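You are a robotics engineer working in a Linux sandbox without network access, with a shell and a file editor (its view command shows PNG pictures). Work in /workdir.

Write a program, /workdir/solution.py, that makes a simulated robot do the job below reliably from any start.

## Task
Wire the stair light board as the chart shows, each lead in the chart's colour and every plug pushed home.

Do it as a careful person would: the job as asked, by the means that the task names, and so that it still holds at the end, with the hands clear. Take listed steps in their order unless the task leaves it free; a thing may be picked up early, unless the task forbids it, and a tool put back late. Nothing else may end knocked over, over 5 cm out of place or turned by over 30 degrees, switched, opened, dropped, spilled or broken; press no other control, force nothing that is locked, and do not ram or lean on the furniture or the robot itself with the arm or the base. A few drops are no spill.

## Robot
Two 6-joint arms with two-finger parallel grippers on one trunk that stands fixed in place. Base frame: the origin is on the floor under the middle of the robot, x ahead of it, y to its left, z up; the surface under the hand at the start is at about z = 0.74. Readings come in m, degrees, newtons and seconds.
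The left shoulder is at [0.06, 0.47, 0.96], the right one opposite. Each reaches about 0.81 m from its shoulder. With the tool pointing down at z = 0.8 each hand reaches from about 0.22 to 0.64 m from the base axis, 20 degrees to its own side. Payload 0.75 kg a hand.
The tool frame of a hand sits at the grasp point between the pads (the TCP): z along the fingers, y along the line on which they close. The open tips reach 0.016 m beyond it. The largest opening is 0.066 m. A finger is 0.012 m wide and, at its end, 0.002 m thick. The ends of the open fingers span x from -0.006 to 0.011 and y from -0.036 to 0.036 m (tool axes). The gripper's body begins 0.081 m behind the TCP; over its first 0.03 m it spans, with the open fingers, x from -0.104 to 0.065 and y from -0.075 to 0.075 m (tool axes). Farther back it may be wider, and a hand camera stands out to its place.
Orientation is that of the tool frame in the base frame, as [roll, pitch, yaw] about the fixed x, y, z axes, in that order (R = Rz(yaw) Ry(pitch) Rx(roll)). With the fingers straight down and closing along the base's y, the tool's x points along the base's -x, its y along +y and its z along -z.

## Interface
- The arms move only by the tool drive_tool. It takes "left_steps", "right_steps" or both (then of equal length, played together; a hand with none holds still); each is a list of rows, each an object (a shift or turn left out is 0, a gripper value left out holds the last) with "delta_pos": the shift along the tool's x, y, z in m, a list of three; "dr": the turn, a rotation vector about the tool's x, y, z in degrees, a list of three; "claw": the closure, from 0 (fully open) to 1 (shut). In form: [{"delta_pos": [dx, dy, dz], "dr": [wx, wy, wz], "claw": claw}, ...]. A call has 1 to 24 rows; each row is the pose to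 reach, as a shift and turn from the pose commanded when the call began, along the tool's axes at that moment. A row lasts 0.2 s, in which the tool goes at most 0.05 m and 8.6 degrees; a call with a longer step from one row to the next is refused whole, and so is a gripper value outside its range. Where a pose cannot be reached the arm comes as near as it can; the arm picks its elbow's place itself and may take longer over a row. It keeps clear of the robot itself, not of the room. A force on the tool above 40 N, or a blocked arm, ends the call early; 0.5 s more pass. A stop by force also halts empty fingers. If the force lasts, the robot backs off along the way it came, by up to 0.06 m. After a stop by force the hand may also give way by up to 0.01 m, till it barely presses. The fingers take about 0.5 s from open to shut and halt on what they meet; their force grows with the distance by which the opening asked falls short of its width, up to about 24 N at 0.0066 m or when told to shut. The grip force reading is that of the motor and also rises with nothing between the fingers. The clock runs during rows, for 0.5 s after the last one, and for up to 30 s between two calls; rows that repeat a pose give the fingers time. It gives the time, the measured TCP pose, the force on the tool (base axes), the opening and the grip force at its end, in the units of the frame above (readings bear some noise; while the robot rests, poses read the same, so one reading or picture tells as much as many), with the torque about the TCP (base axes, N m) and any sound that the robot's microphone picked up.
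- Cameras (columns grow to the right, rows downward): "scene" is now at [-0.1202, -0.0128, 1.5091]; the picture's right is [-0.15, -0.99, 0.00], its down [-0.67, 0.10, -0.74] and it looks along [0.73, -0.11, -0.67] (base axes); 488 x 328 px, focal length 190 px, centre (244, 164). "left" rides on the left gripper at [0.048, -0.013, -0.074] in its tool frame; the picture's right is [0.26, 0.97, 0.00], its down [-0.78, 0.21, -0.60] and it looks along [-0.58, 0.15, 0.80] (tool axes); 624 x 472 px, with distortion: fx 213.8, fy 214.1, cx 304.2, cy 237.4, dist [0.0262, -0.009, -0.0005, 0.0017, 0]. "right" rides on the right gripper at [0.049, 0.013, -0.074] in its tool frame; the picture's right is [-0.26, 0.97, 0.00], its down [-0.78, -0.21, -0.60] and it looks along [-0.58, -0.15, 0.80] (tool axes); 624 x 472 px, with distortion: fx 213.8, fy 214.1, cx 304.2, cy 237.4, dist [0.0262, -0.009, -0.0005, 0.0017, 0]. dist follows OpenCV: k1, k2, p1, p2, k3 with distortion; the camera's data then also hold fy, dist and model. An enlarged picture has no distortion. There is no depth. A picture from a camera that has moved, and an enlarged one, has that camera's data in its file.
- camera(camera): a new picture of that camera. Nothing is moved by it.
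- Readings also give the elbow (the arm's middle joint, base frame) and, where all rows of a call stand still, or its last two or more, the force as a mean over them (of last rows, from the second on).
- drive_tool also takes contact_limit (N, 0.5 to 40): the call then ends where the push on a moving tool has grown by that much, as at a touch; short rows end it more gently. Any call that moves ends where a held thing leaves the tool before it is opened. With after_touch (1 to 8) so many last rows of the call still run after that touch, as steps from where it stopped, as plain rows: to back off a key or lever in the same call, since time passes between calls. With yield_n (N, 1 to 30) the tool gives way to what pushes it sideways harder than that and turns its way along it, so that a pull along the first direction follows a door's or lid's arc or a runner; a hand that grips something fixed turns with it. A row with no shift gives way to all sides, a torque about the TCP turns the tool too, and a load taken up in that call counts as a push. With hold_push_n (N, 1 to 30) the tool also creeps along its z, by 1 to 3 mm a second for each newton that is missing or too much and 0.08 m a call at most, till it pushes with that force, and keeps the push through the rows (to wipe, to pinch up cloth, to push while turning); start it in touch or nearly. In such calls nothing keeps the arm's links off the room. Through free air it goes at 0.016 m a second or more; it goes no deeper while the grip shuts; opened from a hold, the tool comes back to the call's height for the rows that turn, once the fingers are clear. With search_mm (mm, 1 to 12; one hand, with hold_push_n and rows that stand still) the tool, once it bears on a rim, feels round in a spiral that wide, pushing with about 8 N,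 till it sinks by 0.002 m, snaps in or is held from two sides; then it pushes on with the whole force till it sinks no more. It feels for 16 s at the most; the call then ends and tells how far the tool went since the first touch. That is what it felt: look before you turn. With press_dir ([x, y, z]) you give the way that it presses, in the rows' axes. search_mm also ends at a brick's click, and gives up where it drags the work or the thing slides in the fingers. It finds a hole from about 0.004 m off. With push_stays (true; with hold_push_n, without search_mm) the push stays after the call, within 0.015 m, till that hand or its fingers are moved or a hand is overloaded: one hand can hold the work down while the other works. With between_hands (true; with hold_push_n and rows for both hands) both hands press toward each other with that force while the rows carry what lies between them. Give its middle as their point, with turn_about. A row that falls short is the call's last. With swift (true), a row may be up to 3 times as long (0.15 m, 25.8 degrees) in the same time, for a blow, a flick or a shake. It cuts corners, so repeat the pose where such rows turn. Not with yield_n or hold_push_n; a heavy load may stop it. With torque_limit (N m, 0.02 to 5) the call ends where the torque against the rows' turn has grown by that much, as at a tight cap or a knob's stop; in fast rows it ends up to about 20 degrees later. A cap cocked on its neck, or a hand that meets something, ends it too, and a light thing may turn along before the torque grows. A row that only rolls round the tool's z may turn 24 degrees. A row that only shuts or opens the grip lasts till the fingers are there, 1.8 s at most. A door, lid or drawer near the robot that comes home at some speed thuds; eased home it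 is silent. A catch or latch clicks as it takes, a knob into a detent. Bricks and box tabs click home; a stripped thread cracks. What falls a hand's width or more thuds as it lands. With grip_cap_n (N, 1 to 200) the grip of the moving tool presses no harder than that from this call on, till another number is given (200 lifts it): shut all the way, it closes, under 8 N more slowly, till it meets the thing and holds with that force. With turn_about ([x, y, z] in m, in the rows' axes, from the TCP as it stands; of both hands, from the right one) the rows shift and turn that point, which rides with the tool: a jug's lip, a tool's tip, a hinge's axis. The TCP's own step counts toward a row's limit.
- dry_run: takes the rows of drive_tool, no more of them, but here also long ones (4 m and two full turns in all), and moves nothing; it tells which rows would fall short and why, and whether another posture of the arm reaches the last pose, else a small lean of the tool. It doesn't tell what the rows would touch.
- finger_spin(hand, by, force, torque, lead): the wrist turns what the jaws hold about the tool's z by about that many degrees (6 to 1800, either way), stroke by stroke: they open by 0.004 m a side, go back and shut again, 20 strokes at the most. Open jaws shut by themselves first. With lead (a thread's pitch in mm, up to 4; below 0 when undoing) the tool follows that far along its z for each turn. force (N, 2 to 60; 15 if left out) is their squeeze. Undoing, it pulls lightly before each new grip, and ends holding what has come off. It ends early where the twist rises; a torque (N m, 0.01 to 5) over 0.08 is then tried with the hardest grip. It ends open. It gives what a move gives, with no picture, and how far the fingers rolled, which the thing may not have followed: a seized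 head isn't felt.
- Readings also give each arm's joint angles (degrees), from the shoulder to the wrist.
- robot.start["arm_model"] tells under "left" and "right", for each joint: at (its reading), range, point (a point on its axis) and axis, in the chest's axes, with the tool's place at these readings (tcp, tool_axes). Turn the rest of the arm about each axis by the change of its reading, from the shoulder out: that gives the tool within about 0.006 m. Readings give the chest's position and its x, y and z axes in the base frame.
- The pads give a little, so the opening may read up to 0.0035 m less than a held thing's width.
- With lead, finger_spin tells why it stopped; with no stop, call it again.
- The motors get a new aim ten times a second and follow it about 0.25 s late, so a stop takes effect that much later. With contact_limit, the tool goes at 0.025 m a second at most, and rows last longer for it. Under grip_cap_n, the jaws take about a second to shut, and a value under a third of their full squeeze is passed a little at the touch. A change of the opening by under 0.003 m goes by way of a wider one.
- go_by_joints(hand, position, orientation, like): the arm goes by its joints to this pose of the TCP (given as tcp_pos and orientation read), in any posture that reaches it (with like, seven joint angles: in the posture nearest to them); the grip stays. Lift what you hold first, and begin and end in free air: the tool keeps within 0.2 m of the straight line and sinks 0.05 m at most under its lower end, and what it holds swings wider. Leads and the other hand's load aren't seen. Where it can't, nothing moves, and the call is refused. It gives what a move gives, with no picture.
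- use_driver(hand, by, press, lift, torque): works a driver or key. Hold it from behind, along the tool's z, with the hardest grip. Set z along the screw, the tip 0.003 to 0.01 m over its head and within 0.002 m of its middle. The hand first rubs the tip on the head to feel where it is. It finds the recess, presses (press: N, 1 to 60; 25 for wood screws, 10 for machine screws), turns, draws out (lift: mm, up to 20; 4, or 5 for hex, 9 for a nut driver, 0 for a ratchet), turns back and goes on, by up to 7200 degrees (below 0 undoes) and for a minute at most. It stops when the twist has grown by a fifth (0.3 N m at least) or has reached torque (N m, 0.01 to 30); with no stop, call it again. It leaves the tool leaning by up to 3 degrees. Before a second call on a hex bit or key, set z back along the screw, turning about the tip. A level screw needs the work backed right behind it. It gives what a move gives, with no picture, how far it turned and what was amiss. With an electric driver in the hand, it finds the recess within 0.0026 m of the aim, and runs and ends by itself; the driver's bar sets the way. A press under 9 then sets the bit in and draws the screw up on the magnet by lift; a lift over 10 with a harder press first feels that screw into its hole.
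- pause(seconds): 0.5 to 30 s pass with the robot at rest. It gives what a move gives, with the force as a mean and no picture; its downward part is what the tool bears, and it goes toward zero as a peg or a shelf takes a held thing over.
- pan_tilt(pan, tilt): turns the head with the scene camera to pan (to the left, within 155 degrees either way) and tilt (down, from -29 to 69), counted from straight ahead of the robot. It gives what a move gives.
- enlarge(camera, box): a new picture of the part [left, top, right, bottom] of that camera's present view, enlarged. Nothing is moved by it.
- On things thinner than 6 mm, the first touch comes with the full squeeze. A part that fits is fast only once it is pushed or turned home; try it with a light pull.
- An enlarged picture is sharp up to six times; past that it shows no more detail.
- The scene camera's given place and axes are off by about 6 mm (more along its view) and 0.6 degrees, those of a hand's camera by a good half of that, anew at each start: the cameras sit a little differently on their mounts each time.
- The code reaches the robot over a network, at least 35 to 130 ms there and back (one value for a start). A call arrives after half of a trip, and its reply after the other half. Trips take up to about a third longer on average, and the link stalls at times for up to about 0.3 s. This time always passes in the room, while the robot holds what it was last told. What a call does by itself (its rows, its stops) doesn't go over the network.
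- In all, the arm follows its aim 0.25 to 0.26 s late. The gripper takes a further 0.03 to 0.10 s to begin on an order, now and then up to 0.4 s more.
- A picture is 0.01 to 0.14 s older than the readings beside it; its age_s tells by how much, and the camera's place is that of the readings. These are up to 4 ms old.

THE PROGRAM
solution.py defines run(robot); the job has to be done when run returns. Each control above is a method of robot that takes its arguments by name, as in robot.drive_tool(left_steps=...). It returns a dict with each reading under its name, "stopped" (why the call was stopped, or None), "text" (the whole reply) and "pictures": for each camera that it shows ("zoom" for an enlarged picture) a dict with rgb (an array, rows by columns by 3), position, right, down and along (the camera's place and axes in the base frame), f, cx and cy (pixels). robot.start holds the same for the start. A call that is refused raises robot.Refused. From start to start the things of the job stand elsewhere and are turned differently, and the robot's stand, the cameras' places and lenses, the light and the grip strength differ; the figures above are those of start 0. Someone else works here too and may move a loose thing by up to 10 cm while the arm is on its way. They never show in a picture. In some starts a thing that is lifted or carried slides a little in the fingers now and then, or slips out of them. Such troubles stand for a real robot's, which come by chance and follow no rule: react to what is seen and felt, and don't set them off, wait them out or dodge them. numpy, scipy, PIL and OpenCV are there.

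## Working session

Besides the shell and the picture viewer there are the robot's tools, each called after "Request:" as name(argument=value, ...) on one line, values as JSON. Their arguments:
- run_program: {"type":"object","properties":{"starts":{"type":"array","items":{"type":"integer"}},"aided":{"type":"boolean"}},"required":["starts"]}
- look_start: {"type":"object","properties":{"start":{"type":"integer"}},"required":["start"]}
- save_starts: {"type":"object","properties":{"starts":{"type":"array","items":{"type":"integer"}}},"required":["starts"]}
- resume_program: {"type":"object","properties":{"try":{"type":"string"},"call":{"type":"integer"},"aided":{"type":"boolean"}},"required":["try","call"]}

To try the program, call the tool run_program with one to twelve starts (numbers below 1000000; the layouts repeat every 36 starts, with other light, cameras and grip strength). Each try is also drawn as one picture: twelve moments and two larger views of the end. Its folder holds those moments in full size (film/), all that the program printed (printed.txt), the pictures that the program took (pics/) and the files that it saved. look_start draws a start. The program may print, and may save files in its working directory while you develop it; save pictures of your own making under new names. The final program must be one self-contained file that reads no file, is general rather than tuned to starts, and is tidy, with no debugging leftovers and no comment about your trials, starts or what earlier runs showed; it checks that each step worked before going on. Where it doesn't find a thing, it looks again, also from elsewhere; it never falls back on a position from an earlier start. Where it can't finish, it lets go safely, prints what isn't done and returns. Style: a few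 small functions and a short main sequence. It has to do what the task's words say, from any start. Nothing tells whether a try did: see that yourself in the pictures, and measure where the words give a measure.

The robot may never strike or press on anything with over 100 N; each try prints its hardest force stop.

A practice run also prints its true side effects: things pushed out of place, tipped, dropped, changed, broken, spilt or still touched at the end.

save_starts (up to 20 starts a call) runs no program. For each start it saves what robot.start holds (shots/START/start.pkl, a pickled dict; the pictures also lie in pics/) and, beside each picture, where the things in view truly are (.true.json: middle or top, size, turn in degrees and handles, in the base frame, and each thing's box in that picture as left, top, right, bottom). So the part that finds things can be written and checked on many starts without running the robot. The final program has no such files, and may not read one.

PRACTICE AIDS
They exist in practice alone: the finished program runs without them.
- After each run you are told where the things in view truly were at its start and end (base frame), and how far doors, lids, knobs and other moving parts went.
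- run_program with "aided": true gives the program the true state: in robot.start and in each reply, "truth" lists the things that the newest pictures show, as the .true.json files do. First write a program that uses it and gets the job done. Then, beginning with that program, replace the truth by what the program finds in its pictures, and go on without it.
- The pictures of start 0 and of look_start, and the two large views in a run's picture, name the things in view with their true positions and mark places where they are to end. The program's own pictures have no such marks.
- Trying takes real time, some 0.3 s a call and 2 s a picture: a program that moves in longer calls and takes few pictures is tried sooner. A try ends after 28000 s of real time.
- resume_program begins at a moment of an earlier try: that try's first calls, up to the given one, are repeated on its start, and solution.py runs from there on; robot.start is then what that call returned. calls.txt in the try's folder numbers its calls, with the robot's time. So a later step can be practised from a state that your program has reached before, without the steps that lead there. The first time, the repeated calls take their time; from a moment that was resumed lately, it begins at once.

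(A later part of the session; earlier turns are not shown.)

```bash
cd /workdir; cat src/e_plan.py src/g_main.py src/z_dev.py
```

```text
# ---------------------------------------------------------------- planning

PAD, GAP = np.array([0.0025, 0, 0.0105]), 0.02
TETHER, LANDINGS = 0.22, (0.08, 0.115, 0.15)
HOPELESS = 25
ANY_ANGLE = range(50, 141, 10)


def block(x, y, z, step=0.01):
    """Points on the faces of a box."""
    ticks = [np.linspace(low, high, 2 + int((high - low) / step)) for low, high in (x, y, z)]
    points = np.stack(np.meshgrid(*ticks), -1).reshape(-1, 3)
    return points[np.any((points == points.min(axis=0)) | (points == points.max(axis=0)), axis=1)]


# The right hand with some room round it: fingers, rail, the two cameras and the body.
FINGERS = np.array([[x, side * y, 0.016 - t] for t in np.linspace(0, 0.09, 16) for side in (-1, 1)
                    for x in np.linspace(-0.006 - 0.14 * t, 0.011 + 0.12 * t, 4)
                    for y in (GAP / 2, GAP / 2 + 0.002 + 0.41 * t)])
HAND_POINTS = np.concatenate([
    FINGERS, block((-0.039, 0.039), (-0.079, 0.079), (-0.11, -0.077)),
    block((0.035, 0.07), (-0.007, 0.033), (-0.1, -0.068)), block((-0.116, -0.03), (-0.029, 0.029), (-0.135, -0.09)),
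    block((-0.045, 0.045), (-0.045, 0.045), (-0.245, -0.11), 0.02)])


class Grasp(NamedTuple):
    """How a hand takes a plug: the way that the fingers cross it and their angle to its pin."""
    cost: float
    hand: str
    across: np.ndarray
    angle: float
    q: np.ndarray


class Plan(NamedTuple):
    """A plug, how it is picked up, how it is held in its socket, and where the lead's other plug is laid."""
    cost: float
    plug: Plug = None
    pick: Grasp = None
    socket: str = None
    seat: Grasp = None
    trail: np.ndarray = None


def best(plans):
    return min(plans, key=lambda plan: plan.cost, default=Plan(np.inf))


def crowding(hand, pose, obstacles):
    """The cost of the hand's being at this pose among the things on the table."""
    points = apply(pose @ MIRROR[hand], HAND_POINTS) + 0.003 * UP
    hard, soft = (np.maximum(height_at(heights, points) - points[:, 2], 0) for heights in obstacles)
    return HOPELESS * (hard.max() > 0) + 200 * hard.max() + norm(soft) / 0.05


def grasp_pose(scene, plug, across, angle):
    """The tool's pose on a plug, a little behind its middle, and how far the floor keeps the pads off its axis."""
    across = unit(across - (across @ plug.way) * plug.way)
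    z = np.cos(angle) * plug.way + np.sin(angle) * across
    x = np.sin(angle) * plug.way - np.cos(angle) * across
    axes = np.array([x, np.cross(z, x), z]).T
    pose = frame(plug.middle - 0.005 * plug.way - axes @ PAD, axes)
    floor = min(scene.floor(plug.middle), plug.middle[2] - RADIUS)
    lift = max(0, floor + 0.0005 - apply(pose, FINGERS)[:, 2].min()) / max(0.5, -across[2])
    return shifted(pose, -lift * across), lift


def grasps(scene, hand, plug, obstacles, choices):
    """Those of the choices, each a cost, a way across and an angle, that the hand can take."""
    found = []
    for cost, across, angle in choices:
        pose, lift = grasp_pose(scene, plug, across, angle)
        q = inverse(hand, pose)
        if leeway(q) > 4 and lift < 0.0055:
            cost += crowding(hand, pose, obstacles) + (lift / 0.005) ** 2 + (8 / leeway(q)) ** 2
            cost += sum(2 * np.exp(-norm(q - failed) ** 2 / 0.1) for by, failed in scene.setbacks if by == hand)
            found += [Grasp(cost, hand, across, angle, q)] * bool(cost < HOPELESS)
    return found


def upright_grasps(scene, hand, plug, obstacles):
    """The grasps with which a hand can push on a standing plug; best along the arm, where it is stiff."""
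    return grasps(scene, hand, plug, obstacles, [
        ((swing / 35) ** 2 + ((angle - 40) / 25) ** 2,
         level(bearing(hand, plug.middle) + np.radians(swing)), np.radians(angle))
        for swing in range(-75, 76, 15) for angle in range(30, 56, 5)])


def picks(scene, hand, plug, obstacles, angles=range(60, 111, 10)):
    """The grasps with which a hand can take a plug that lies, or one that stands in a socket."""
    if stands(plug):
        return upright_grasps(scene, hand, plug, obstacles)
    down = unit(plug.way[2] * plug.way - UP)
    return grasps(scene, hand, plug, obstacles, [
        ((roll / 16) ** 2, turn(np.radians(roll) * plug.way) @ down, np.radians(angle))
        for roll in (0, -8, 8, -16, 16) for angle in angles])


def heading(grasp):
    """The azimuth in which the cable leaves the hand, counted on through the turns of the wrist."""
    q = grasp.q
    rough = MIRROR[grasp.hand][1, 1] * (q[0] - q[5] - q[3] * np.cos(q[4]))
    return rough + wrapped(azimuth_of(forward(grasp.hand, q)[:3, 1]) - np.pi / 2 - rough)


def pair_up(scene, plug, picks, socket, seats, anchor=None):
    """The pick and the seat that go best together: with little to tip, and no cable wound round the hand."""
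    if not picks or not seats:
        return Plan(np.inf)
    tipping = np.abs(np.subtract.outer([g.angle for g in picks], [g.angle for g in seats]))
    costs = np.add.outer([g.cost for g in picks], [g.cost for g in seats])
    costs += (tipping / np.radians(30)) ** 2 + HOPELESS * (tipping > np.radians(51))
    if anchor:
        before, after = (azimuth_of(scene.socket(anchor) - end) for end in (plug.middle, scene.socket(socket)))
        first, last = (np.array([heading(g) for g in group]) for group in (picks, seats))
        wound = np.subtract.outer(wrapped(before - first) + first + wrapped(after - before), last)
        costs += np.minimum((wound / 2.2) ** 4, 8)
    i, j = np.unravel_index(costs.argmin(), costs.shape)
    return Plan(costs[i, j], plug, picks[i], socket, seats[j])


def openings(scene, sockets, also=()):
    """For each hand and each of the sockets, the grasps with which it could push a plug in there."""
    return [(hand, socket, upright_grasps(scene, hand, scene.seated(socket), scene.obstacles(scene.seated(socket), also)))
            for hand in HANDS for socket in sockets]


def plan_into(scene, plug, openings, obstacles, anchor=None):
    """How a plug best goes through one of the openings."""
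    options = {hand: picks(scene, hand, plug, obstacles) for hand in {hand for hand, _, seats in openings if seats}}
    return best(pair_up(scene, plug, options[hand], socket, seats, anchor) for hand, socket, seats in openings if seats)


def lying_at(scene, point, way):
    return Plug(np.r_[point[:2], scene.floor(point) + RADIUS], way)


def roughness(plug, obstacles):
    """The cost of what stands or falls away round a place where a plug is to lie."""
    axes = np.array([plug.way, np.cross(UP, plug.way), UP])
    around = plug.middle + block((-0.03, 0.03), (-0.02, 0.02), (0, 0), 0.005) @ axes
    steps = np.abs(height_at(obstacles[0], around) - (plug.middle[2] - RADIUS))
    return (np.mean(np.minimum(steps / 0.001, 15)) + 2 * (plug.middle[2] < BOARD_Z)
            + HOPELESS * (plug.middle[0] < STAND_EDGE + 0.07))


def trails(scene, socket, other):
    """The cost of each way in which a lead may trail from its first socket, wherever about there its plug lands."""
    onward, ways = openings(scene, [other], [socket]), [level(np.radians(angle)) for angle in range(0, 360, 20)]
    others = scene.obstacles(scene.seated(socket))[1]
    costs = np.zeros((len(ways), len(LANDINGS)))
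    for (i, way), (j, distance) in itertools.product(enumerate(ways), enumerate(LANDINGS)):
        plug = lying_at(scene, scene.socket(socket) + distance * way, way)
        obstacles = scene.obstacles(plug, [socket])
        crossed = height_at(others, scene.socket(socket) + np.outer(np.linspace(0.02, distance + 0.05, 40), way))
        costs[i, j] = roughness(plug, obstacles) + 200 * np.mean(np.maximum(crossed - BOARD_Z - 0.015, 0))
        if costs[i, j] < HOPELESS:
            costs[i, j] += plan_into(scene, plug, onward, obstacles, socket).cost
    costs = np.minimum(costs, HOPELESS) @ [0.25, 0.45, 0.3]
    return list(zip((costs + (np.roll(costs, 1) + np.roll(costs, -1)) / 2) / 4, ways))


def plan_first(scene, wire, plugs):
    """How one of these plugs best goes into one of the wire's sockets, the other plug being laid down handy."""
    options = {socket: trails(scene, socket, other) for socket, other in itertools.permutations(wire.ends)}
    side = sum(SOCKETS[end][0] for end in wire.ends)

    def trail_for(socket, seat):
        return min(((cost + (angle_between(way, seat.across) / 2) ** 6, way) for cost, way in options[socket]),
                   key=lambda option: option[0])

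    choices = [(hand, socket, [seat._replace(cost=seat.cost + trail_for(socket, seat)[0]
                                             + 3 * (MIRROR[hand][1, 1] * side < -0.01)) for seat in seats])
               for hand, socket, seats in openings(scene, wire.ends)]
    plan = best(plan_into(scene, plug, choices, scene.obstacles(plug)) for plug in plugs)
    return plan._replace(trail=trail_for(plan.socket, plan.seat)[1]) if plan.seat else plan


def plan_any(scene, plugs):
    """The easiest way to get hold of one of these plugs."""
    return best(Plan(grasp.cost, plug, grasp) for plug in plugs for hand in HANDS
                for grasp in picks(scene, hand, plug, scene.obstacles(plug), ANY_ANGLE))


def plan_rest(scene, arm, wire):
    """Where the held plug is best laid down, its cable toward its other end, to be taken up again for the wire."""
    anchor = scene.anchor(wire)
    centre = scene.socket(anchor) if anchor else apply(arm.pose(), PAD)
    onward = openings(scene, [end for end in wire.ends if end != anchor])
    held = angle_between(arm.held.way, UP)
    angles = [angle for angle in ANY_ANGLE if -6 < angle - np.degrees(held) < 45]
    plans = []
    for distance, way in itertools.product(LANDINGS, map(level, np.radians(range(0, 360, 20)))):
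        plug = lying_at(scene, centre + distance * way, way)
        obstacles = scene.obstacles(plug)
        options = picks(scene, arm.hand, plug, obstacles, angles)
        if options:
            cost = roughness(plug, obstacles) + min(plan_into(scene, plug, onward, obstacles, anchor).cost, HOPELESS)
            plans += [Plan(cost + grasp.cost + 4 * (grasp.angle - held) ** 2 + norm(grasp.q - arm.joints()), plug, grasp)
                      for grasp in options]
    return best(plans)

# ---------------------------------------------------------------- the job

def fetch(rig, scene, wire, plan):
    """Move a plug that lies badly to a better place."""
    note('FETCH', told_plan(scene, plan))
    arm = rig.arms[plan.pick.hand]
    pick_up(arm, scene, wire.colour, plan)
    put_down(arm, scene, wire)
    let_go(arm)


def first_plug(rig, scene, wire):
    if not scene.lying(wire.colour):
        search(rig, scene, [np.array([0.48, scene.board[1, 3] + y, TABLE_Z]) for y in (0.35, 0, -0.35)])
    plugs = scene.strangers[wire] = scene.lying(wire.colour)
    plan = plan_first(scene, wire, plugs)
    note('PLAN', told_plan(scene, plan))
    if plan.cost > HOPELESS:
        plan = plan_any(scene, plugs)
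        if not plan.pick:
            raise Trouble(f'no {wire.colour} lead is within reach')
        return fetch(rig, scene, wire, plan)
    arm = rig.arms[plan.pick.hand]
    pick_up(arm, scene, wire.colour, plan)
    lay_out(arm, scene, plan)
    plug_in(arm, scene, wire.colour, plan)


def lay_again(rig, scene, wire, anchor):
    """Pull a lead's first plug again, to lay its other plug down better."""
    plan = plan_first(scene, wire, [scene.seated(anchor)])
    note('LAY AGAIN', told_plan(scene, plan))
    if not plan.pick:
        raise Trouble(f'the plug in {anchor} cannot be pulled')
    arm = rig.arms[plan.pick.hand]
    pick_up(arm, scene, wire.colour, plan)
    scene.home.remove(anchor)
    draw_out(arm, (0, 12, 22, 27, 30))
    del scene.standing[anchor]
    lay_out(arm, scene, plan)
    plug_in(arm, scene, wire.colour, plan)


def free_end(scene, wire, anchor):
    """The loose plug of the lead that is plugged in here: it is near, it lies anew and it has no twin."""
    plugs = scene.lying(wire.colour)
    near = [plug for plug in plugs if norm(plug.middle - scene.socket(anchor)) < TETHER
            and all(norm(plug.middle - other.middle) > 0.008 for other in scene.strangers[wire])]
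    return min(near, default=None, key=lambda plug: norm(plug.middle - scene.socket(anchor))
               + 0.1 * sum(norm(plug.middle - other.middle) < 0.06 for other in plugs))


def second_plug(rig, scene, wire, anchor):
    if not free_end(scene, wire, anchor):
        search(rig, scene, [scene.socket(anchor)])
    plug = free_end(scene, wire, anchor)
    note('LANDED', plug and (mm(plug.moved(inv(scene.board)).middle), mm(norm(plug.middle - scene.socket(anchor))), np.degrees(azimuth_of(plug.moved(inv(scene.board)).way)).round()))
    way_out = plan_any(scene, [plug] if plug else [])
    if not way_out.pick or len(scene.setbacks) > 3:
        scene.setbacks = []
        return lay_again(rig, scene, wire, anchor)
    plan = plan_into(scene, plug, openings(scene, set(wire.ends) - {anchor}), scene.obstacles(plug), anchor)
    note('PLAN', told_plan(scene, plan))
    if plan.cost > HOPELESS:
        return fetch(rig, scene, wire, way_out)
    arm = rig.arms[plan.pick.hand]
    pick_up(arm, scene, wire.colour, plan, anchor)
    carry_low(arm, scene, plan.seat.q, over_socket(arm, scene, plan))
    plug_in(arm, scene, wire.colour, plan)


def press(rig, scene, wire, socket):
    """Take hold of a plug that stands in its socket and push it home."""
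    plan = plan_any(scene, [scene.seated(socket)])
    note('PRESS', told_plan(scene, plan))
    if not plan.pick:
        raise Trouble(f'the plug in {socket} cannot be reached')
    arm = rig.arms[plan.pick.hand]
    pick_up(arm, scene, wire.colour, plan)
    if not finish(arm, scene, wire.colour, socket, scene.socket(socket)):
        raise Trouble(f'the plug in {socket} did not go home')
    let_go(arm)


def next_step(rig, scene, wire):
    half_in = [end for end in wire.ends if end in scene.standing and end not in scene.home]
    if half_in:
        press(rig, scene, wire, half_in[0])
    elif scene.anchor(wire):
        second_plug(rig, scene, wire, scene.anchor(wire))
    else:
        first_plug(rig, scene, wire)


def withdraw(arm, scene, wire):
    """Get the hand empty and out of the way, whatever has happened."""
    if arm.held and arm.reading('width') > 0.002:
        with suppress(Trouble):
            draw_out(arm)
            put_down(arm, scene, wire)
    for _ in range(3):
        with suppress(Trouble):
            if arm.held:
                let_go(arm)
            return park(arm)


def lay_wire(rig, scene, wire):
    """Work on one wire, looking the table over after each step, till both its plugs are home."""
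    scene.setbacks = []
    for _ in range(10):
        if scene.home.issuperset(wire.ends):
            return
        snap(rig, scene)
        try:
            next_step(rig, scene, wire)
        except Trouble as trouble:
            print(f'{wire.colour} lead: {trouble}')
            note('TROUBLE', trouble)
            scene.setbacks.append(scene.trying)
        for arm in rig.arms.values():
            withdraw(arm, scene, wire)
        survey(rig, scene)


def set_up(rig):
    """Move the arms out of view, calibrate on the board, read the chart and find the leads."""
    for arm in rig.arms.values():
        arm.swing(PARKED)
    board = calibrate(rig, find_board(rig))
    scene = Scene(board, *read_chart(rig, board))
    survey(rig, scene)
    return scene


def run(robot):
    rig = Rig(robot)
    try:
        scene = set_up(rig)
    except Trouble as trouble:
        print(f'Nothing is wired: {trouble}.')
        return
    for wire in scene.wires * 2:
        lay_wire(rig, scene, wire)
    missing = [socket for socket in SOCKETS if socket not in scene.home]
    print(f'Not done: no plug is home in {", ".join(missing)}.' if missing else 'All the leads are plugged home.')

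# ---------------------------------------------------------------- DEV ONLY
import pickle, time, base64, zlib, traceback
np.set_printoptions(precision=4, suppress=True, linewidth=220)
LOG, NOTES, VIEWS, SNAPS, WALL = [], [], [], {}, []
def note(*a): NOTES.append(f'[{len(LOG)}] ' + ' '.join(map(str, a)))
def mm(v): return np.round(1000 * np.asarray(v), 1)
def told(h): return '%s th %.0f piv %s' % (mm(h.middle), np.degrees(np.arctan2(h.way[0], h.way[2])), mm([(h.middle - PAD) @ h.way, np.cross(h.way, h.middle - PAD)[1]]))
def told_plan(sc, p):
    if not p.pick: return 'NONE'
    s = '%.1f %s %s th%.0f g%.0f (%.1f)' % (p.cost, p.pick.hand, p.plug.middle.round(3), np.degrees(p.pick.angle), np.degrees(np.arccos(min(1, -p.pick.across[2]))), p.pick.cost)
    if p.seat: s += ' -> %s b%.0f sw%.0f (%.1f)' % (p.socket, np.degrees(p.seat.angle), np.degrees(wrapped(azimuth_of(p.seat.across) - bearing(p.seat.hand, sc.socket(p.socket)))), p.seat.cost)
    return s + ('' if p.trail is None else ' L%s' % (apply(inv(sc.board), sc.socket(p.socket) + 0.115 * p.trail)[:2] * 1000).round())
def truth_gap(rig, plug):
    T = [t for t in rig.readings.get('truth') or [] if 'plug' in t['name']]
    if not T: return ''
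    c = plug.middle + 0.0025 * plug.way
    t = min(T, key=lambda t: norm(t['centre'] - c))
    return 'TRUE d%s z%.3f tilt %s/%.0f' % (mm(c - t['centre']).round(), t['centre'][2], t['tilt'], np.degrees(angle_between(plug.way, -UP)))
def hang(arm, scene, plan):
    out = []
    for k in range(2):
        pad = apply(arm.pose(), PAD); B = np.array([plan.seat.across, np.cross(UP, plan.seat.across), UP])
        out.append([mm(B @ (t['centre'] - pad)).round() for t in arm.rig.readings.get('truth') or [] if 'plug' in t['name'] and t['centre'][2] > 0.83 and norm(t['centre'] - pad) > 0.04])
        if k == 0: arm.rig.call('pause', seconds=1.5)
    mate = sorted(scene.lying([c for c, p in scene.loose if norm(p.middle - plan.plug.middle) < 0.03][0]), key=lambda p: norm(p.middle - plan.plug.middle))[:2][-1] if not stands(plan.plug) else plan.plug
    return out, 'mate side', mm(np.cross(plan.plug.way, mate.middle - plan.plug.middle)[2]), 'trail', np.degrees(wrapped(azimuth_of(plan.trail) - azimuth_of(plan.seat.across))).round()
_call = Rig.call
def _logged(self, name, **k):
    t = time.time(); r = _call(self, name, **k); WALL.append((t, time.time()))
    LOG.append((name, k, {a: b for a, b in r.items() if a not in ('pictures',)}, {h: a.command.copy() for h, a in getattr(self, 'arms', {}).items()}))
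    if r.get('stopped'): note('STOPPED', r['stopped'][:200])
    if r.get('heard'): note('HEARD', r['heard'])
    return r
Rig.call = _logged
_vinit = View.__init__
def _vlog(self, picture, pose):
    _vinit(self, picture, pose); self.n = len(LOG); VIEWS.append(self)
View.__init__ = _vlog
def plain(x):
    if isinstance(x, tuple): return (type(x).__name__, [plain(y) for y in x])
    if isinstance(x, list): return [plain(y) for y in x]
    if isinstance(x, dict): return {(tuple(k) if isinstance(k, tuple) else k): plain(v) for k, v in x.items()}
    return x
def rich(x):
    if isinstance(x, tuple): return tuple(map(rich, x[1])) if x[0] == 'tuple' else globals()[x[0]](*map(rich, x[1]))
    if isinstance(x, list): return [rich(y) for y in x]
    if isinstance(x, dict): return {k: rich(v) for k, v in x.items()}
    return x
def snap(rig, scene):
    if SNAPS: dump()
    if sum('TROUBLE' in n for n in NOTES) >= MAXTROUBLE or len(LOG) > MAXCALLS: raise SystemError('dev limit')
    state = dict(mount=rig.scene_mount, lenses={c: {k: (v if k != 'rgb' else v.shape) for k, v in p.items()} for c, p in rig.lenses.items()},
                 arms={h: {k: v for k, v in a.__dict__.items() if k != 'rig'} for h, a in rig.arms.items()}, scene=scene.__dict__)
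    SNAPS[len(LOG)] = pickle.dumps(plain(state)); note('snap', len(scene.loose), 'loose', len(scene.standing), 'standing', len(scene.home), 'home', 't', rig.readings['time_s'])
def unsnap(robot, data):
    state = rich(pickle.loads(data))
    rig = Rig.__new__(Rig); rig.robot = robot; rig.readings = dict(robot.start); rig.scene_mount = state['mount']; rig.snapped = False
    rig.lenses = {c: dict(p, rgb=np.zeros(p['rgb'], np.uint8)) for c, p in state['lenses'].items()}
    rig.arms = {}
    for h, d in state['arms'].items():
        a = rig.arms[h] = Arm.__new__(Arm); a.__dict__.update(d); a.rig = rig
    scene = Scene.__new__(Scene); scene.__dict__.update(state['scene'])
    return rig, scene
def dump():
    pickle.dump(WALL, open('wall.pkl', 'wb')); pickle.dump(LOG, open('log.pkl', 'wb')); pickle.dump(SNAPS, open('snaps.pkl', 'wb')); open('notes.txt', 'w').write('\n'.join(NOTES) + '\n')
    pickle.dump([(v.n, cv2.imencode('.jpg', v.rgb, [cv2.IMWRITE_JPEG_QUALITY, 96, cv2.IMWRITE_JPEG_SAMPLING_FACTOR, cv2.IMWRITE_JPEG_SAMPLING_FACTOR_444])[1], v.pose, v.f, v.centre) for v in VIEWS], open('views.pkl', 'wb'))
_run = run
def run(robot):
    t = time.time()
    try: _run(robot)
    except Exception: note('CRASH', traceback.format_exc()); print(traceback.format_exc()[-400:])
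    finally: dump(); print(sum('TROUBLE' in n for n in NOTES), 'troubles', len(LOG), 'calls', round(time.time() - t), 's')
```

```bash
cd /workdir; cat src/f_work.py; cat dev.py show.py t13.py t20.py
```

```text
# ---------------------------------------------------------------- picking up and carrying

def raised(hand, q, z):
    """The joint angles with the hand lifted straight up to this height, if it is lower."""
    pose = forward(hand, q)
    pad = apply(pose, PAD)
    return joints_near(hand, q, pose[:3, :3], PAD, np.r_[pad[:2], max(pad[2], z)])


def joints_for(hand, q, pose):
    return joints_near(hand, q, pose[:3, :3], PAD, apply(pose, PAD))


def backed_off(pose, distance):
    return shifted(pose, -distance * pose[:3, 2])


def go_to(arm, goal, obstacles):
    """Bring the hand to these joint angles, over whatever is in the way."""
    def cost(path):
        poses = [forward(arm.hand, q) for q in np.linspace([arm.joints(), *path[:-1]], path, 10).reshape(-1, 6)]
        return sum(crowding(arm.hand, pose, obstacles) + 0.3 * pose[2, 3] for pose in poses)

    arm.travel(min(([raised(arm.hand, arm.joints(), z), raised(arm.hand, goal, z), goal]
                    for z in (TABLE_Z, 0.88, 0.96, 1.04, 1.12)), key=cost), 0.045)


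def park(arm):
    if norm(arm.joints() - PARKED) > 0.2:
        arm.travel([raised(arm.hand, arm.joints(), 1.0), PARKED], 0.048)


def search(rig, scene, centres):
    """Look for loose plugs from above these places, with the hands' cameras."""
    obstacles = scene.obstacles(Plug(np.zeros(3), UP))
    for arm, centre in itertools.product(rig.arms.values(), centres):
        toward = bearing(arm.hand, centre)
        pose = hand_pose(np.r_[centre[:2], 1.02] - 0.06 * level(toward), toward, 0.3)
        q = joints_for(arm.hand, np.clip(inverse(arm.hand, pose), JOINT_LOW + 0.1, JOINT_HIGH - 0.1), pose)
        reached = forward(arm.hand, q)
        if norm(reached[:3, 3] - pose[:3, 3]) < 0.02 and crowding(arm.hand, reached, obstacles) < 1:
            go_to(arm, inverse(arm.hand, backed_off(reached, 0.01)), obstacles)
            add_loose(arm.look(centre, 0.2), scene)
            park(arm)


def hover(arm, scene, plug, grasp):
    pose = backed_off(grasp_pose(scene, plug, grasp.across, grasp.angle)[0], 0.03)
    go_to(arm, joints_for(arm.hand, grasp.q, pose), scene.obstacles(plug))


def locate(arm, scene, colour, plug):
    """A plug on the table or in a socket, as the hand's camera shows it."""
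    view = arm.look(plug.middle, 0.036)

    def prior(fit):
        gaps = [(fit.middle[2] - plug.middle[2]) / 0.001, (fit.way[2] - plug.way[2]) / 0.06]
        if stands(plug):
            gaps = [gaps[0] / 3, *(fit.middle - plug.middle)[:2] / 0.0005, *fit.way[:2] / 0.04]
        return 2 * np.arcsinh(gaps)

    fit, share = fit_plug(view, colour, plug, prior)
    if share < 0.85 and not stands(plug):
        guesses = [plug] + [seen for seen in loose_plugs(view, scene, colour) if norm(seen.middle - plug.middle) < 0.025]
        guesses = [Plug(guess.middle, unit(sign * guess.way - dip * UP))
                   for guess in guesses for sign in (1, -1) for dip in (0, 0.5)]
        fit, share = max((fit_plug(view, colour, guess, prior) for guess in guesses), key=lambda result: result[1])
    note('locate', mm(fit.middle - plug.middle), fit.way.round(2), round(share, 2), truth_gap(arm.rig, fit))
    if share < 0.55:
        raise Trouble(f'the {colour} plug is not where it was seen')
    return fit


def check_hold(arm):
    if not 0.008 < arm.reading('width') < 0.0135:
        raise Trouble(f'the {arm.hand} hand does not hold the plug')


def close_on(arm, plug, pose):
    """Close in on a plug from a hover and grip it."""
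    arm.settle(pose[:3, :3], PAD, apply(backed_off(pose, 0.014), PAD), 0.002, 0.004)
    missed = arm.settle(pose[:3, :3], PAD, apply(pose, PAD), 0.0015, 0.0012)
    note('at grasp', mm(apply(inv(pose), apply(arm.pose(), PAD)) - PAD))
    if missed > 0.0035:
        raise Trouble('the fingers did not get round the plug')
    arm.grip(0)
    held = plug.moved(inv(arm.pose()))
    arm.held = Plug(held.middle * [1, 0, 1], unit(held.way * [1, 0, 1]))
    note('gripped', arm.reading('width'), told(arm.held))
    check_hold(arm)


def pick_up(arm, scene, colour, plan, anchor=None):
    """Look at the plan's plug from near by, choose the grasp anew and take the plug."""
    plug, pick = plan.plug, plan.pick
    arm.grip(GAP)
    for _ in range(3):
        scene.trying = (arm.hand, pick.q)
        hover(arm, scene, plug, pick)
        plug, before = locate(arm, scene, colour, plug), pick
        scene.loose = [(c, plug if c == colour and norm(p.middle - plug.middle) < 0.025 else p) for c, p in scene.loose]
        options = [grasp._replace(cost=grasp.cost + 0.5 * (norm(grasp.q - before.q) > 0.1))
                   for grasp in picks(scene, arm.hand, plug, scene.obstacles(plug), ANY_ANGLE)]
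        pick = (pair_up(scene, plug, options, plan.socket, [plan.seat], anchor) if plan.seat
                else best(Plan(grasp.cost, plug, grasp) for grasp in options)).pick
        if not pick:
            raise Trouble(f'the fingers cannot get at the {colour} plug')
        if norm(pick.q - before.q) < 0.25:
            return close_on(arm, plug, grasp_pose(scene, plug, pick.across, pick.angle)[0])
    raise Trouble(f'the {colour} plug looks different from each side')


def carry(arm, goal, places, turned, pace):
    """Take the pads through some places, the hand having made these parts of its turn to the goal's axes."""
    here, path = arm.joints(), []
    for place, part in zip(places, turned):
        q = here + part * (goal - here)
        path.append(joints_near(arm.hand, q, forward(arm.hand, q)[:3, :3], PAD, place))
    arm.travel(path, pace)


def over_socket(arm, scene, plan):
    """Where the pads are when the pin is a little over the socket."""
    return scene.socket(plan.socket) + 0.022 * UP + forward(arm.hand, plan.seat.q)[:3, :3] @ (PAD - arm.held.tip)


def lay_out(arm, scene, plan):
    """Lift the lead clear, let its hanging plug touch down and lay it out on the way to the socket."""
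    start, end = apply(arm.pose(), PAD), over_socket(arm, scene, plan)
    spot = scene.socket(plan.socket) + 0.18 * plan.trail - 0.055 * plan.seat.across
    lifted, high = (np.r_[place[:2], 1.07] for place in (start, spot))
    carry(arm, plan.seat.q, [(start + lifted) / 2, lifted, (lifted + high) / 2, high], [0, 0, 0.5, 1], 0.035)
    check_hold(arm)
    note('hang', hang(arm, scene, plan))
    angles = np.radians(range(0, 91, 15))[:, None]
    arc = end + (1 - np.sin(angles)) * (spot - end) * [1, 1, 0] + 0.125 * np.cos(angles) * UP
    carry(arm, plan.seat.q, arc, np.ones(len(arc)), 0.025)


def carry_low(arm, scene, goal, end):
    """Carry a plug to a place over the things on the board, yet low enough for its cable."""
    start, z = apply(arm.pose(), PAD), scene.board[2, 3] + 0.08
    places = np.linspace(np.r_[start[:2], z - 0.015], np.r_[end[:2], z], 5)
    carry(arm, goal, [*places, end], [0, 0.15, 0.4, 0.7, 1, 1], 0.025)


def let_go(arm):
    arm.relax()
    arm.grip(GAP)
    arm.held = None
    arm.travel([joints_for(arm.hand, arm.joints(), backed_off(arm.pose(), 0.05))], 0.025)


def put_down(arm, scene, wire):
    """Lower the held plug onto a free place where it can be picked up well."""
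    plan = plan_rest(scene, arm, wire)
    note('PUT DOWN', told_plan(scene, plan))
    if plan.pick:
        pose = grasp_pose(scene, plan.plug, plan.pick.across, plan.pick.angle)[0]
        lowest = min(apply(pose, arm.held.tip)[2] - 0.002, apply(pose, arm.held.middle)[2] - RADIUS)
        place = apply(pose, PAD) + max(0.001, scene.floor(plan.plug.middle) + 0.001 - lowest) * UP
        carry_low(arm, scene, plan.pick.q, place + 0.01 * UP)
        arm.settle(pose[:3, :3], PAD, place, 0.01, 0.002)


# ---------------------------------------------------------------- plugging in

def pivot_of(held):
    """The point of a held plug's axis that lies between the pads."""
    return held.middle + ((PAD - held.middle) @ held.way) * held.way


def swivelled(held, way, slide=0.0):
    pivot = pivot_of(held)
    return Plug(pivot + ((held.middle - pivot) @ held.way + slide) * way, way)


def see_held(arm, colour, hole, *guesses):
    """Measure how the plug sits between the fingers: as was thought, as one of the guesses, or slipped."""
    check_hold(arm)
    plug = arm.held.moved(arm.pose())
    view = arm.look([plug.middle - 0.025 * plug.way, plug.tip, hole], 0.012)
    tool = arm.pose_in(view)

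    def fit_from(guess, handicap=0.0):
        def prior(fit):
            held = fit.moved(inv(tool))
            return [held.middle[1] / 0.001, held.way[1] / 0.02, np.cross(guess.way, held.way)[1] / 0.04,
                    np.cross(guess.way, held.middle - guess.middle)[1] / 0.0006]

        fit, share = fit_plug(view, colour, guess.moved(tool), prior, tool)
        return share - handicap, fit.moved(inv(tool))

    fits = [fit_from(swivelled(guess, guess.way, slide), 5 * abs(slide))
            for guess in (arm.held, *guesses) for slide in (0, 0.004, -0.004)]
    if max(share for share, _ in fits) < 0.68:
        fits += [fit_from(swivelled(arm.held, about(1, swivel) @ arm.held.way, slide), 0.08)
                 for slide in (0, 0.007, -0.007) for swivel in (0, 0.2, -0.2, 0.45, -0.45)]
    share, held = max(fits, key=lambda result: result[0])
    note('held', told(held), [round(float(f[0]), 2) for f in fits], truth_gap(arm.rig, held.moved(tool)))
    if share < 0.4:
        raise Trouble(f'the {colour} plug was not made out between the fingers')
    arm.held = held
    return view


def line_up(arm, colour, hole, axes):
    """Look at the pin and the socket together; gives the socket's place as the camera has it."""
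    arm.settle(axes, arm.held.tip, hole + 0.011 * UP, 0.005, 0.005)
    seen, share = fit_socket(see_held(arm, colour, hole), hole)
    note('socket', mm(seen - hole), round(share, 2), 'tip', mm(apply(arm.pose(), arm.held.tip) - seen))
    if share < 0.45:
        raise Trouble('the socket is not where it was seen')
    pivot = pivot_of(arm.held)
    if (not 0.025 < norm(arm.held.tip - pivot) < 0.042 or norm(pivot - PAD) > 0.008
            or angle_between(axes @ arm.held.way, -UP) > 1):
        raise Trouble(f'the {colour} plug has slipped in the fingers')
    return seen


def depth_in(arm, hole):
    return hole[2] - apply(arm.pose(), arm.held.tip)[2]


def set_in(arm, hole, axes):
    """Lower the pin onto the socket's rim and slide it on the way it slants, so that it drops into the mouth."""
    ahead = unit((axes @ arm.held.way - 0.15 * axes[:, 2]) * [1, 1, 0])
    arm.settle(axes, arm.held.tip, hole - 0.0012 * ahead + 0.003 * UP, 0.0011, 0.003)
    note('over', mm(apply(arm.pose(), arm.held.tip) - hole), ahead.round(1))
    for along in (-0.0012, 0, 0.0015):
        if depth_in(arm, hole) < 0.0025:
            arm.steer(axes, arm.held.tip, hole + along * ahead - 0.003 * UP, touching=True)
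            note('set in', mm(apply(arm.pose(), arm.held.tip) - hole), truth_gap(arm.rig, arm.held.moved(arm.pose())))


def stand_up(arm, hole, axes):
    """With the pin in the socket's mouth, let the plug pivot upright in a light grip."""
    pivot, pointing = pivot_of(arm.held), axes @ arm.held.way
    length, outward = norm(arm.held.tip - pivot), -unit(pointing * [1, 1, 0])
    slant = angle_between(pointing, -UP)
    arm.grip(0, force=7)
    for slant in np.linspace(slant, 0.04, 2 + int(slant / 0.13))[1:]:
        place = hole + (length - 0.0035) * (np.cos(slant) * UP + np.sin(slant) * outward)
        place[2] = min(place[2], apply(arm.pose(), pivot)[2] + 0.001)
        arm.steer(axes, pivot, place, touching=True)
    if (apply(arm.pose(), pivot) - place) @ outward > 0.002:
        arm.steer(axes, pivot, place, touching=True)
    arm.grip(0)
    note('vaulted', mm((apply(arm.pose(), pivot) - hole) @ outward))


def push_home(arm, hole):
    """Push the held plug straight down, harder and harder, till it snaps in; tells whether it did."""
    pivot, axes = pivot_of(arm.held), arm.pose()[:3, :3]
    axes = turn(0.6 * np.cross(axes @ arm.held.way, -UP)) @ axes
    arm.rig.snapped = False
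    for force in (1, 4, 8, 11, 14, 17, 20, 23):
        place = apply(arm.pose(), pivot)
        aside = (hole - place) * [1, 1, 0]
        place += aside * max(0, 1 - 0.0005 / max(norm(aside), 1e-6))
        arm.bear(axes, pivot, place - 0.0035 * UP, force)
        note('push', force, mm(apply(arm.pose(), pivot) - hole), mm(depth_in(arm, hole)), arm.reading('force'), truth_gap(arm.rig, arm.held.moved(arm.pose())))
        if arm.rig.snapped:
            arm.bear(axes, pivot, apply(arm.pose(), pivot) - 0.001 * UP, max(force, 10))
        if arm.rig.snapped or (force > 1 and depth_in(arm, hole) < 0.003):
            break
    return arm.rig.snapped


def draw_out(arm, forces=(0, 4, 10, 14)):
    """Draw the held plug straight up out of the socket, pulling with these forces in turn."""
    pose = arm.pose()
    for force in forces:
        with suppress(Trouble):
            arm.bear(pose[:3, :3], PAD, np.r_[apply(pose, PAD)[:2], apply(arm.pose(), PAD)[2] + 0.006], -force)
        note('pull', force, mm(arm.pose()[:3, 3] - pose[:3, 3]), arm.reading('force'))
        if arm.pose()[2, 3] > pose[2, 3] + 0.012:
            return
    raise Trouble('the plug does not come out')


def finish(arm, scene, colour, socket, hole):
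    """Push a plug whose pin is in the socket home; tells whether it is far enough in to be left there."""
    scene.standing[socket] = colour
    snapped = push_home(arm, hole)
    if not snapped or depth_in(arm, hole) < PIN - 0.003:
        see_held(arm, colour, hole)
    note('pushed', snapped, mm(depth_in(arm, hole)))
    if depth_in(arm, hole) > PIN - (0.003 if snapped else 0.001):
        scene.home.add(socket)
    elif depth_in(arm, hole) < 0.007:
        del scene.standing[socket]
    return socket in scene.standing


def plug_in(arm, scene, colour, plan):
    hole, axes = scene.socket(plan.socket), forward(arm.hand, plan.seat.q)[:3, :3]
    scene.trying = (arm.hand, plan.seat.q)
    for _ in range(4):
        hole = line_up(arm, colour, hole, axes)
        set_in(arm, hole, axes)
        if angle_between(axes @ arm.held.way, -UP) > 0.14:
            stand_up(arm, hole, axes)
            way = unit((apply(inv(arm.pose()), hole - 0.004 * UP) - pivot_of(arm.held)) * [1, 0, 1])
            slanting, arm.held = arm.held, swivelled(arm.held, way, -0.002)
            see_held(arm, colour, hole, slanting)
        plug = arm.held.moved(arm.pose())
        note('stood', mm(plug.tip - hole), np.degrees(angle_between(plug.way, -UP)).round())
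        if angle_between(plug.way, -UP) < 0.25 and norm((plug.tip - hole)[:2]) < 0.004:
            if finish(arm, scene, colour, plan.socket, hole):
                return let_go(arm)
        draw_out(arm)
    raise Trouble(f'the {colour} plug did not go into {plan.socket}')
import json,pickle,glob,sys,os,time
for _f in sorted(glob.glob('/workdir/src/[a-h]_*.py')): exec(compile(open(_f).read(),_f,'exec'))
from mont import mont
np.set_printoptions(precision=4,suppress=True,linewidth=200)
def loadpic(f):
    p=json.load(open(f[:-4]+'.json')); p={k:(np.array(v) if isinstance(v,list) else v) for k,v in p.items()}; p['rgb']=cv2.imread(f)[:,:,::-1].copy(); return p
def loadview(f):
    p=loadpic(f); return View(p,camera_pose(p))
def draw(view,plugs,k=2,im=None):
    if im is None: im=cv2.resize(view.rgb[:,:,::-1],None,fx=k,fy=k,interpolation=cv2.INTER_CUBIC)
    for plug in plugs:
        o,n=silhouette(view,plug); px=view.project(plug.middle+o)
        for u in np.r_[px,view.project(plug.tip[None]),view.project((plug.middle-plug.way*(BODY/2+0.01))[None])]:
            if np.abs(u).max()<5000: cv2.circle(im,tuple(np.round((u+0.5)*k-0.5).astype(int)),1,(0,255,0),-1)
    return im
def loadviews(d):
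    out=[]
    for n,j,pose,f,c in pickle.load(open(d+'/views.pkl','rb')):
        v=View.__new__(View); v.rgb=cv2.imdecode(j,1); v.pose=pose; v.f=f; v.centre=c; v.n=n; out.append(v)
    return out
def sheet(ims,name,cols=3,w=624):
    ims=[cv2.resize(i,(w,int(w*i.shape[0]/i.shape[1])),interpolation=cv2.INTER_AREA) for i in ims]
    h=max(i.shape[0] for i in ims); S=np.zeros((h*((len(ims)+cols-1)//cols),w*cols,3),np.uint8)
    for k,i in enumerate(ims): S[h*(k//cols):h*(k//cols)+i.shape[0],w*(k%cols):w*(k%cols)+w]=i
    cv2.imwrite(name,S)
def label(im,t):
    im=np.ascontiguousarray(im); cv2.putText(im,str(t),(5,int(im.shape[1]/25)),0,im.shape[1]/800,(255,0,255),max(1,im.shape[1]//400)); return im
def jac(hand,q):
    P=forward(hand,q); J=np.zeros((6,6))
    for j in range(6):
        Q=forward(hand,q+1e-5*np.eye(6)[j]); J[:3,j]=(Q[:3,3]-P[:3,3])/1e-5; J[3:,j]=turn_of(Q[:3,:3]@P[:3,:3].T)/1e-5
    return J
def rpose(r,h): return frame(r[h+'_tcp_pos'],Rotation.from_euler('xyz',r[h+'_orientation'],degrees=True).as_matrix())

def toolpose(d,n,hand,snapf):
    st=pickle.load(open(snapf,'rb'))['arms'][hand]; L=pickle.load(open(d+'/log.pkl','rb'))
    r=[l[2] for l in L[:n] if hand+'_tcp_pos' in l[2]][-1]; q=np.radians(np.delete(r[hand+'_joint angles'],2))
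    return forward(hand,q+st['offsets'])@inv(forward(hand,q))@rpose(r,hand)
def loadrun(tag):
    d=sorted(glob.glob('/workdir/runs/'+tag+'*'))[0]
    L=pickle.load(open(d+'/log.pkl','rb')); S=pickle.load(open(d+'/snaps.pkl','rb')); V={v.n:v for v in loadviews(d)}
    return d,L,S,V
def rich(x):
    if isinstance(x, tuple): return tuple(map(rich, x[1])) if x[0] == 'tuple' else globals()[x[0]](*map(rich, x[1]))
    if isinstance(x, list): return [rich(y) for y in x]
    if isinstance(x, dict): return {k: rich(v) for k, v in x.items()}
    return x
def state(S,n=None):
    k=max([k for k in S if n is None or k<=n] or [min(S)]); st=rich(pickle.loads(S[k])); sc=Scene.__new__(Scene); sc.__dict__.update(st['scene']); return st,sc
def tool_of(st,L,v):
    h=L[v.n-1][1]['camera']; a=st['arms'][h]; return h,v.pose@inv(a['camera']@a['mount'])
exec(open('/workdir/dev.py').read())
d=glob.glob('/workdir/runs/'+sys.argv[1]+'*')[0]; V=loadviews(d)
if len(sys.argv)<3: print([v.n for v in V])
else:
    ns=[int(x) for x in sys.argv[2].split(',')]; cols=int(sys.argv[3]) if len(sys.argv)>3 else 3; w=int(sys.argv[4]) if len(sys.argv)>4 else 500
    sheet([label(v.rgb[:,:,::-1],v.n) for v in V if v.n in ns],'/workdir/v/a.png',cols,w)
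exec(open('dev.py').read())
import re
tag=sys.argv[1]; d,L,S,V=loadrun(tag); st,sc=state(S); N=open(d+'/notes.txt').read()
def held_at(n):
    ms=[m for m in re.finditer(r'\[(\d+)\] held \[(.*?)\] th (\S+)',N) if int(m[1])<=n]; m=ms[-1]; th=np.radians(float(m[3]))
    return Plug(np.array(m[2].split(),float)/1000,np.array([np.sin(th),0,np.cos(th)])),L[int(m[1])-1][1]['camera']
for rng in sys.argv[2:]:
    a,b=map(int,rng.split('-')); held,h=held_at(a); off=st['arms'][h]['offsets']; print('---',rng,h)
    for n in range(a,b+1):
        name,k,r,cmd=L[n-1]
        if h+'_tcp_pos' not in r: print(n,name); continue
        q=np.radians(np.delete(r[h+'_joint angles'],2)); P=forward(h,q+off)@inv(forward(h,q))@rpose(r,h)
        tip=apply(P,held.tip); s=min((sc.socket(x) for x in SOCKETS),key=lambda s:norm(s-tip))
        fw=unit(P[:3,2]*[1,1,0]); B=np.array([fw,np.cross(UP,fw),UP])
        print(n,'rows',len(k.get(h+'_steps',[])),'tip',(B@(tip-s)*1000).round(1),'F',(B@r[h+'_force']).round(0),'lag',np.degrees(q-cmd[h]).round(1),'q',np.degrees(q).round(1),'w',r[h+'_width'],r[h+'_gripper_force'],'t',r['time_s'])
exec(open('dev.py').read())
for tag,a,b in (('018_start0',53,81),('018_start7',50,75),('018_start8',48,98)):
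    d,L,S,V=loadrun(tag); st,sc=state(S); print(tag); last=None
    for n in range(a,b):
        name,k,r,cmd=L[n-1]
        T=[t for t in r.get('truth') or [] if 'yellow plug' in t['name']]
        s=' | '.join('%s t%s %s'%((apply(inv(sc.board),np.array(t['centre']))*1000).round(),t['tilt'],t.get('turn')) for t in T if norm(apply(inv(sc.board),np.array(t['centre']))[:2]/[1.9,1.6])<0.12)
        if s!=last: print(n,name,s)
        last=s
print(T[0])
```

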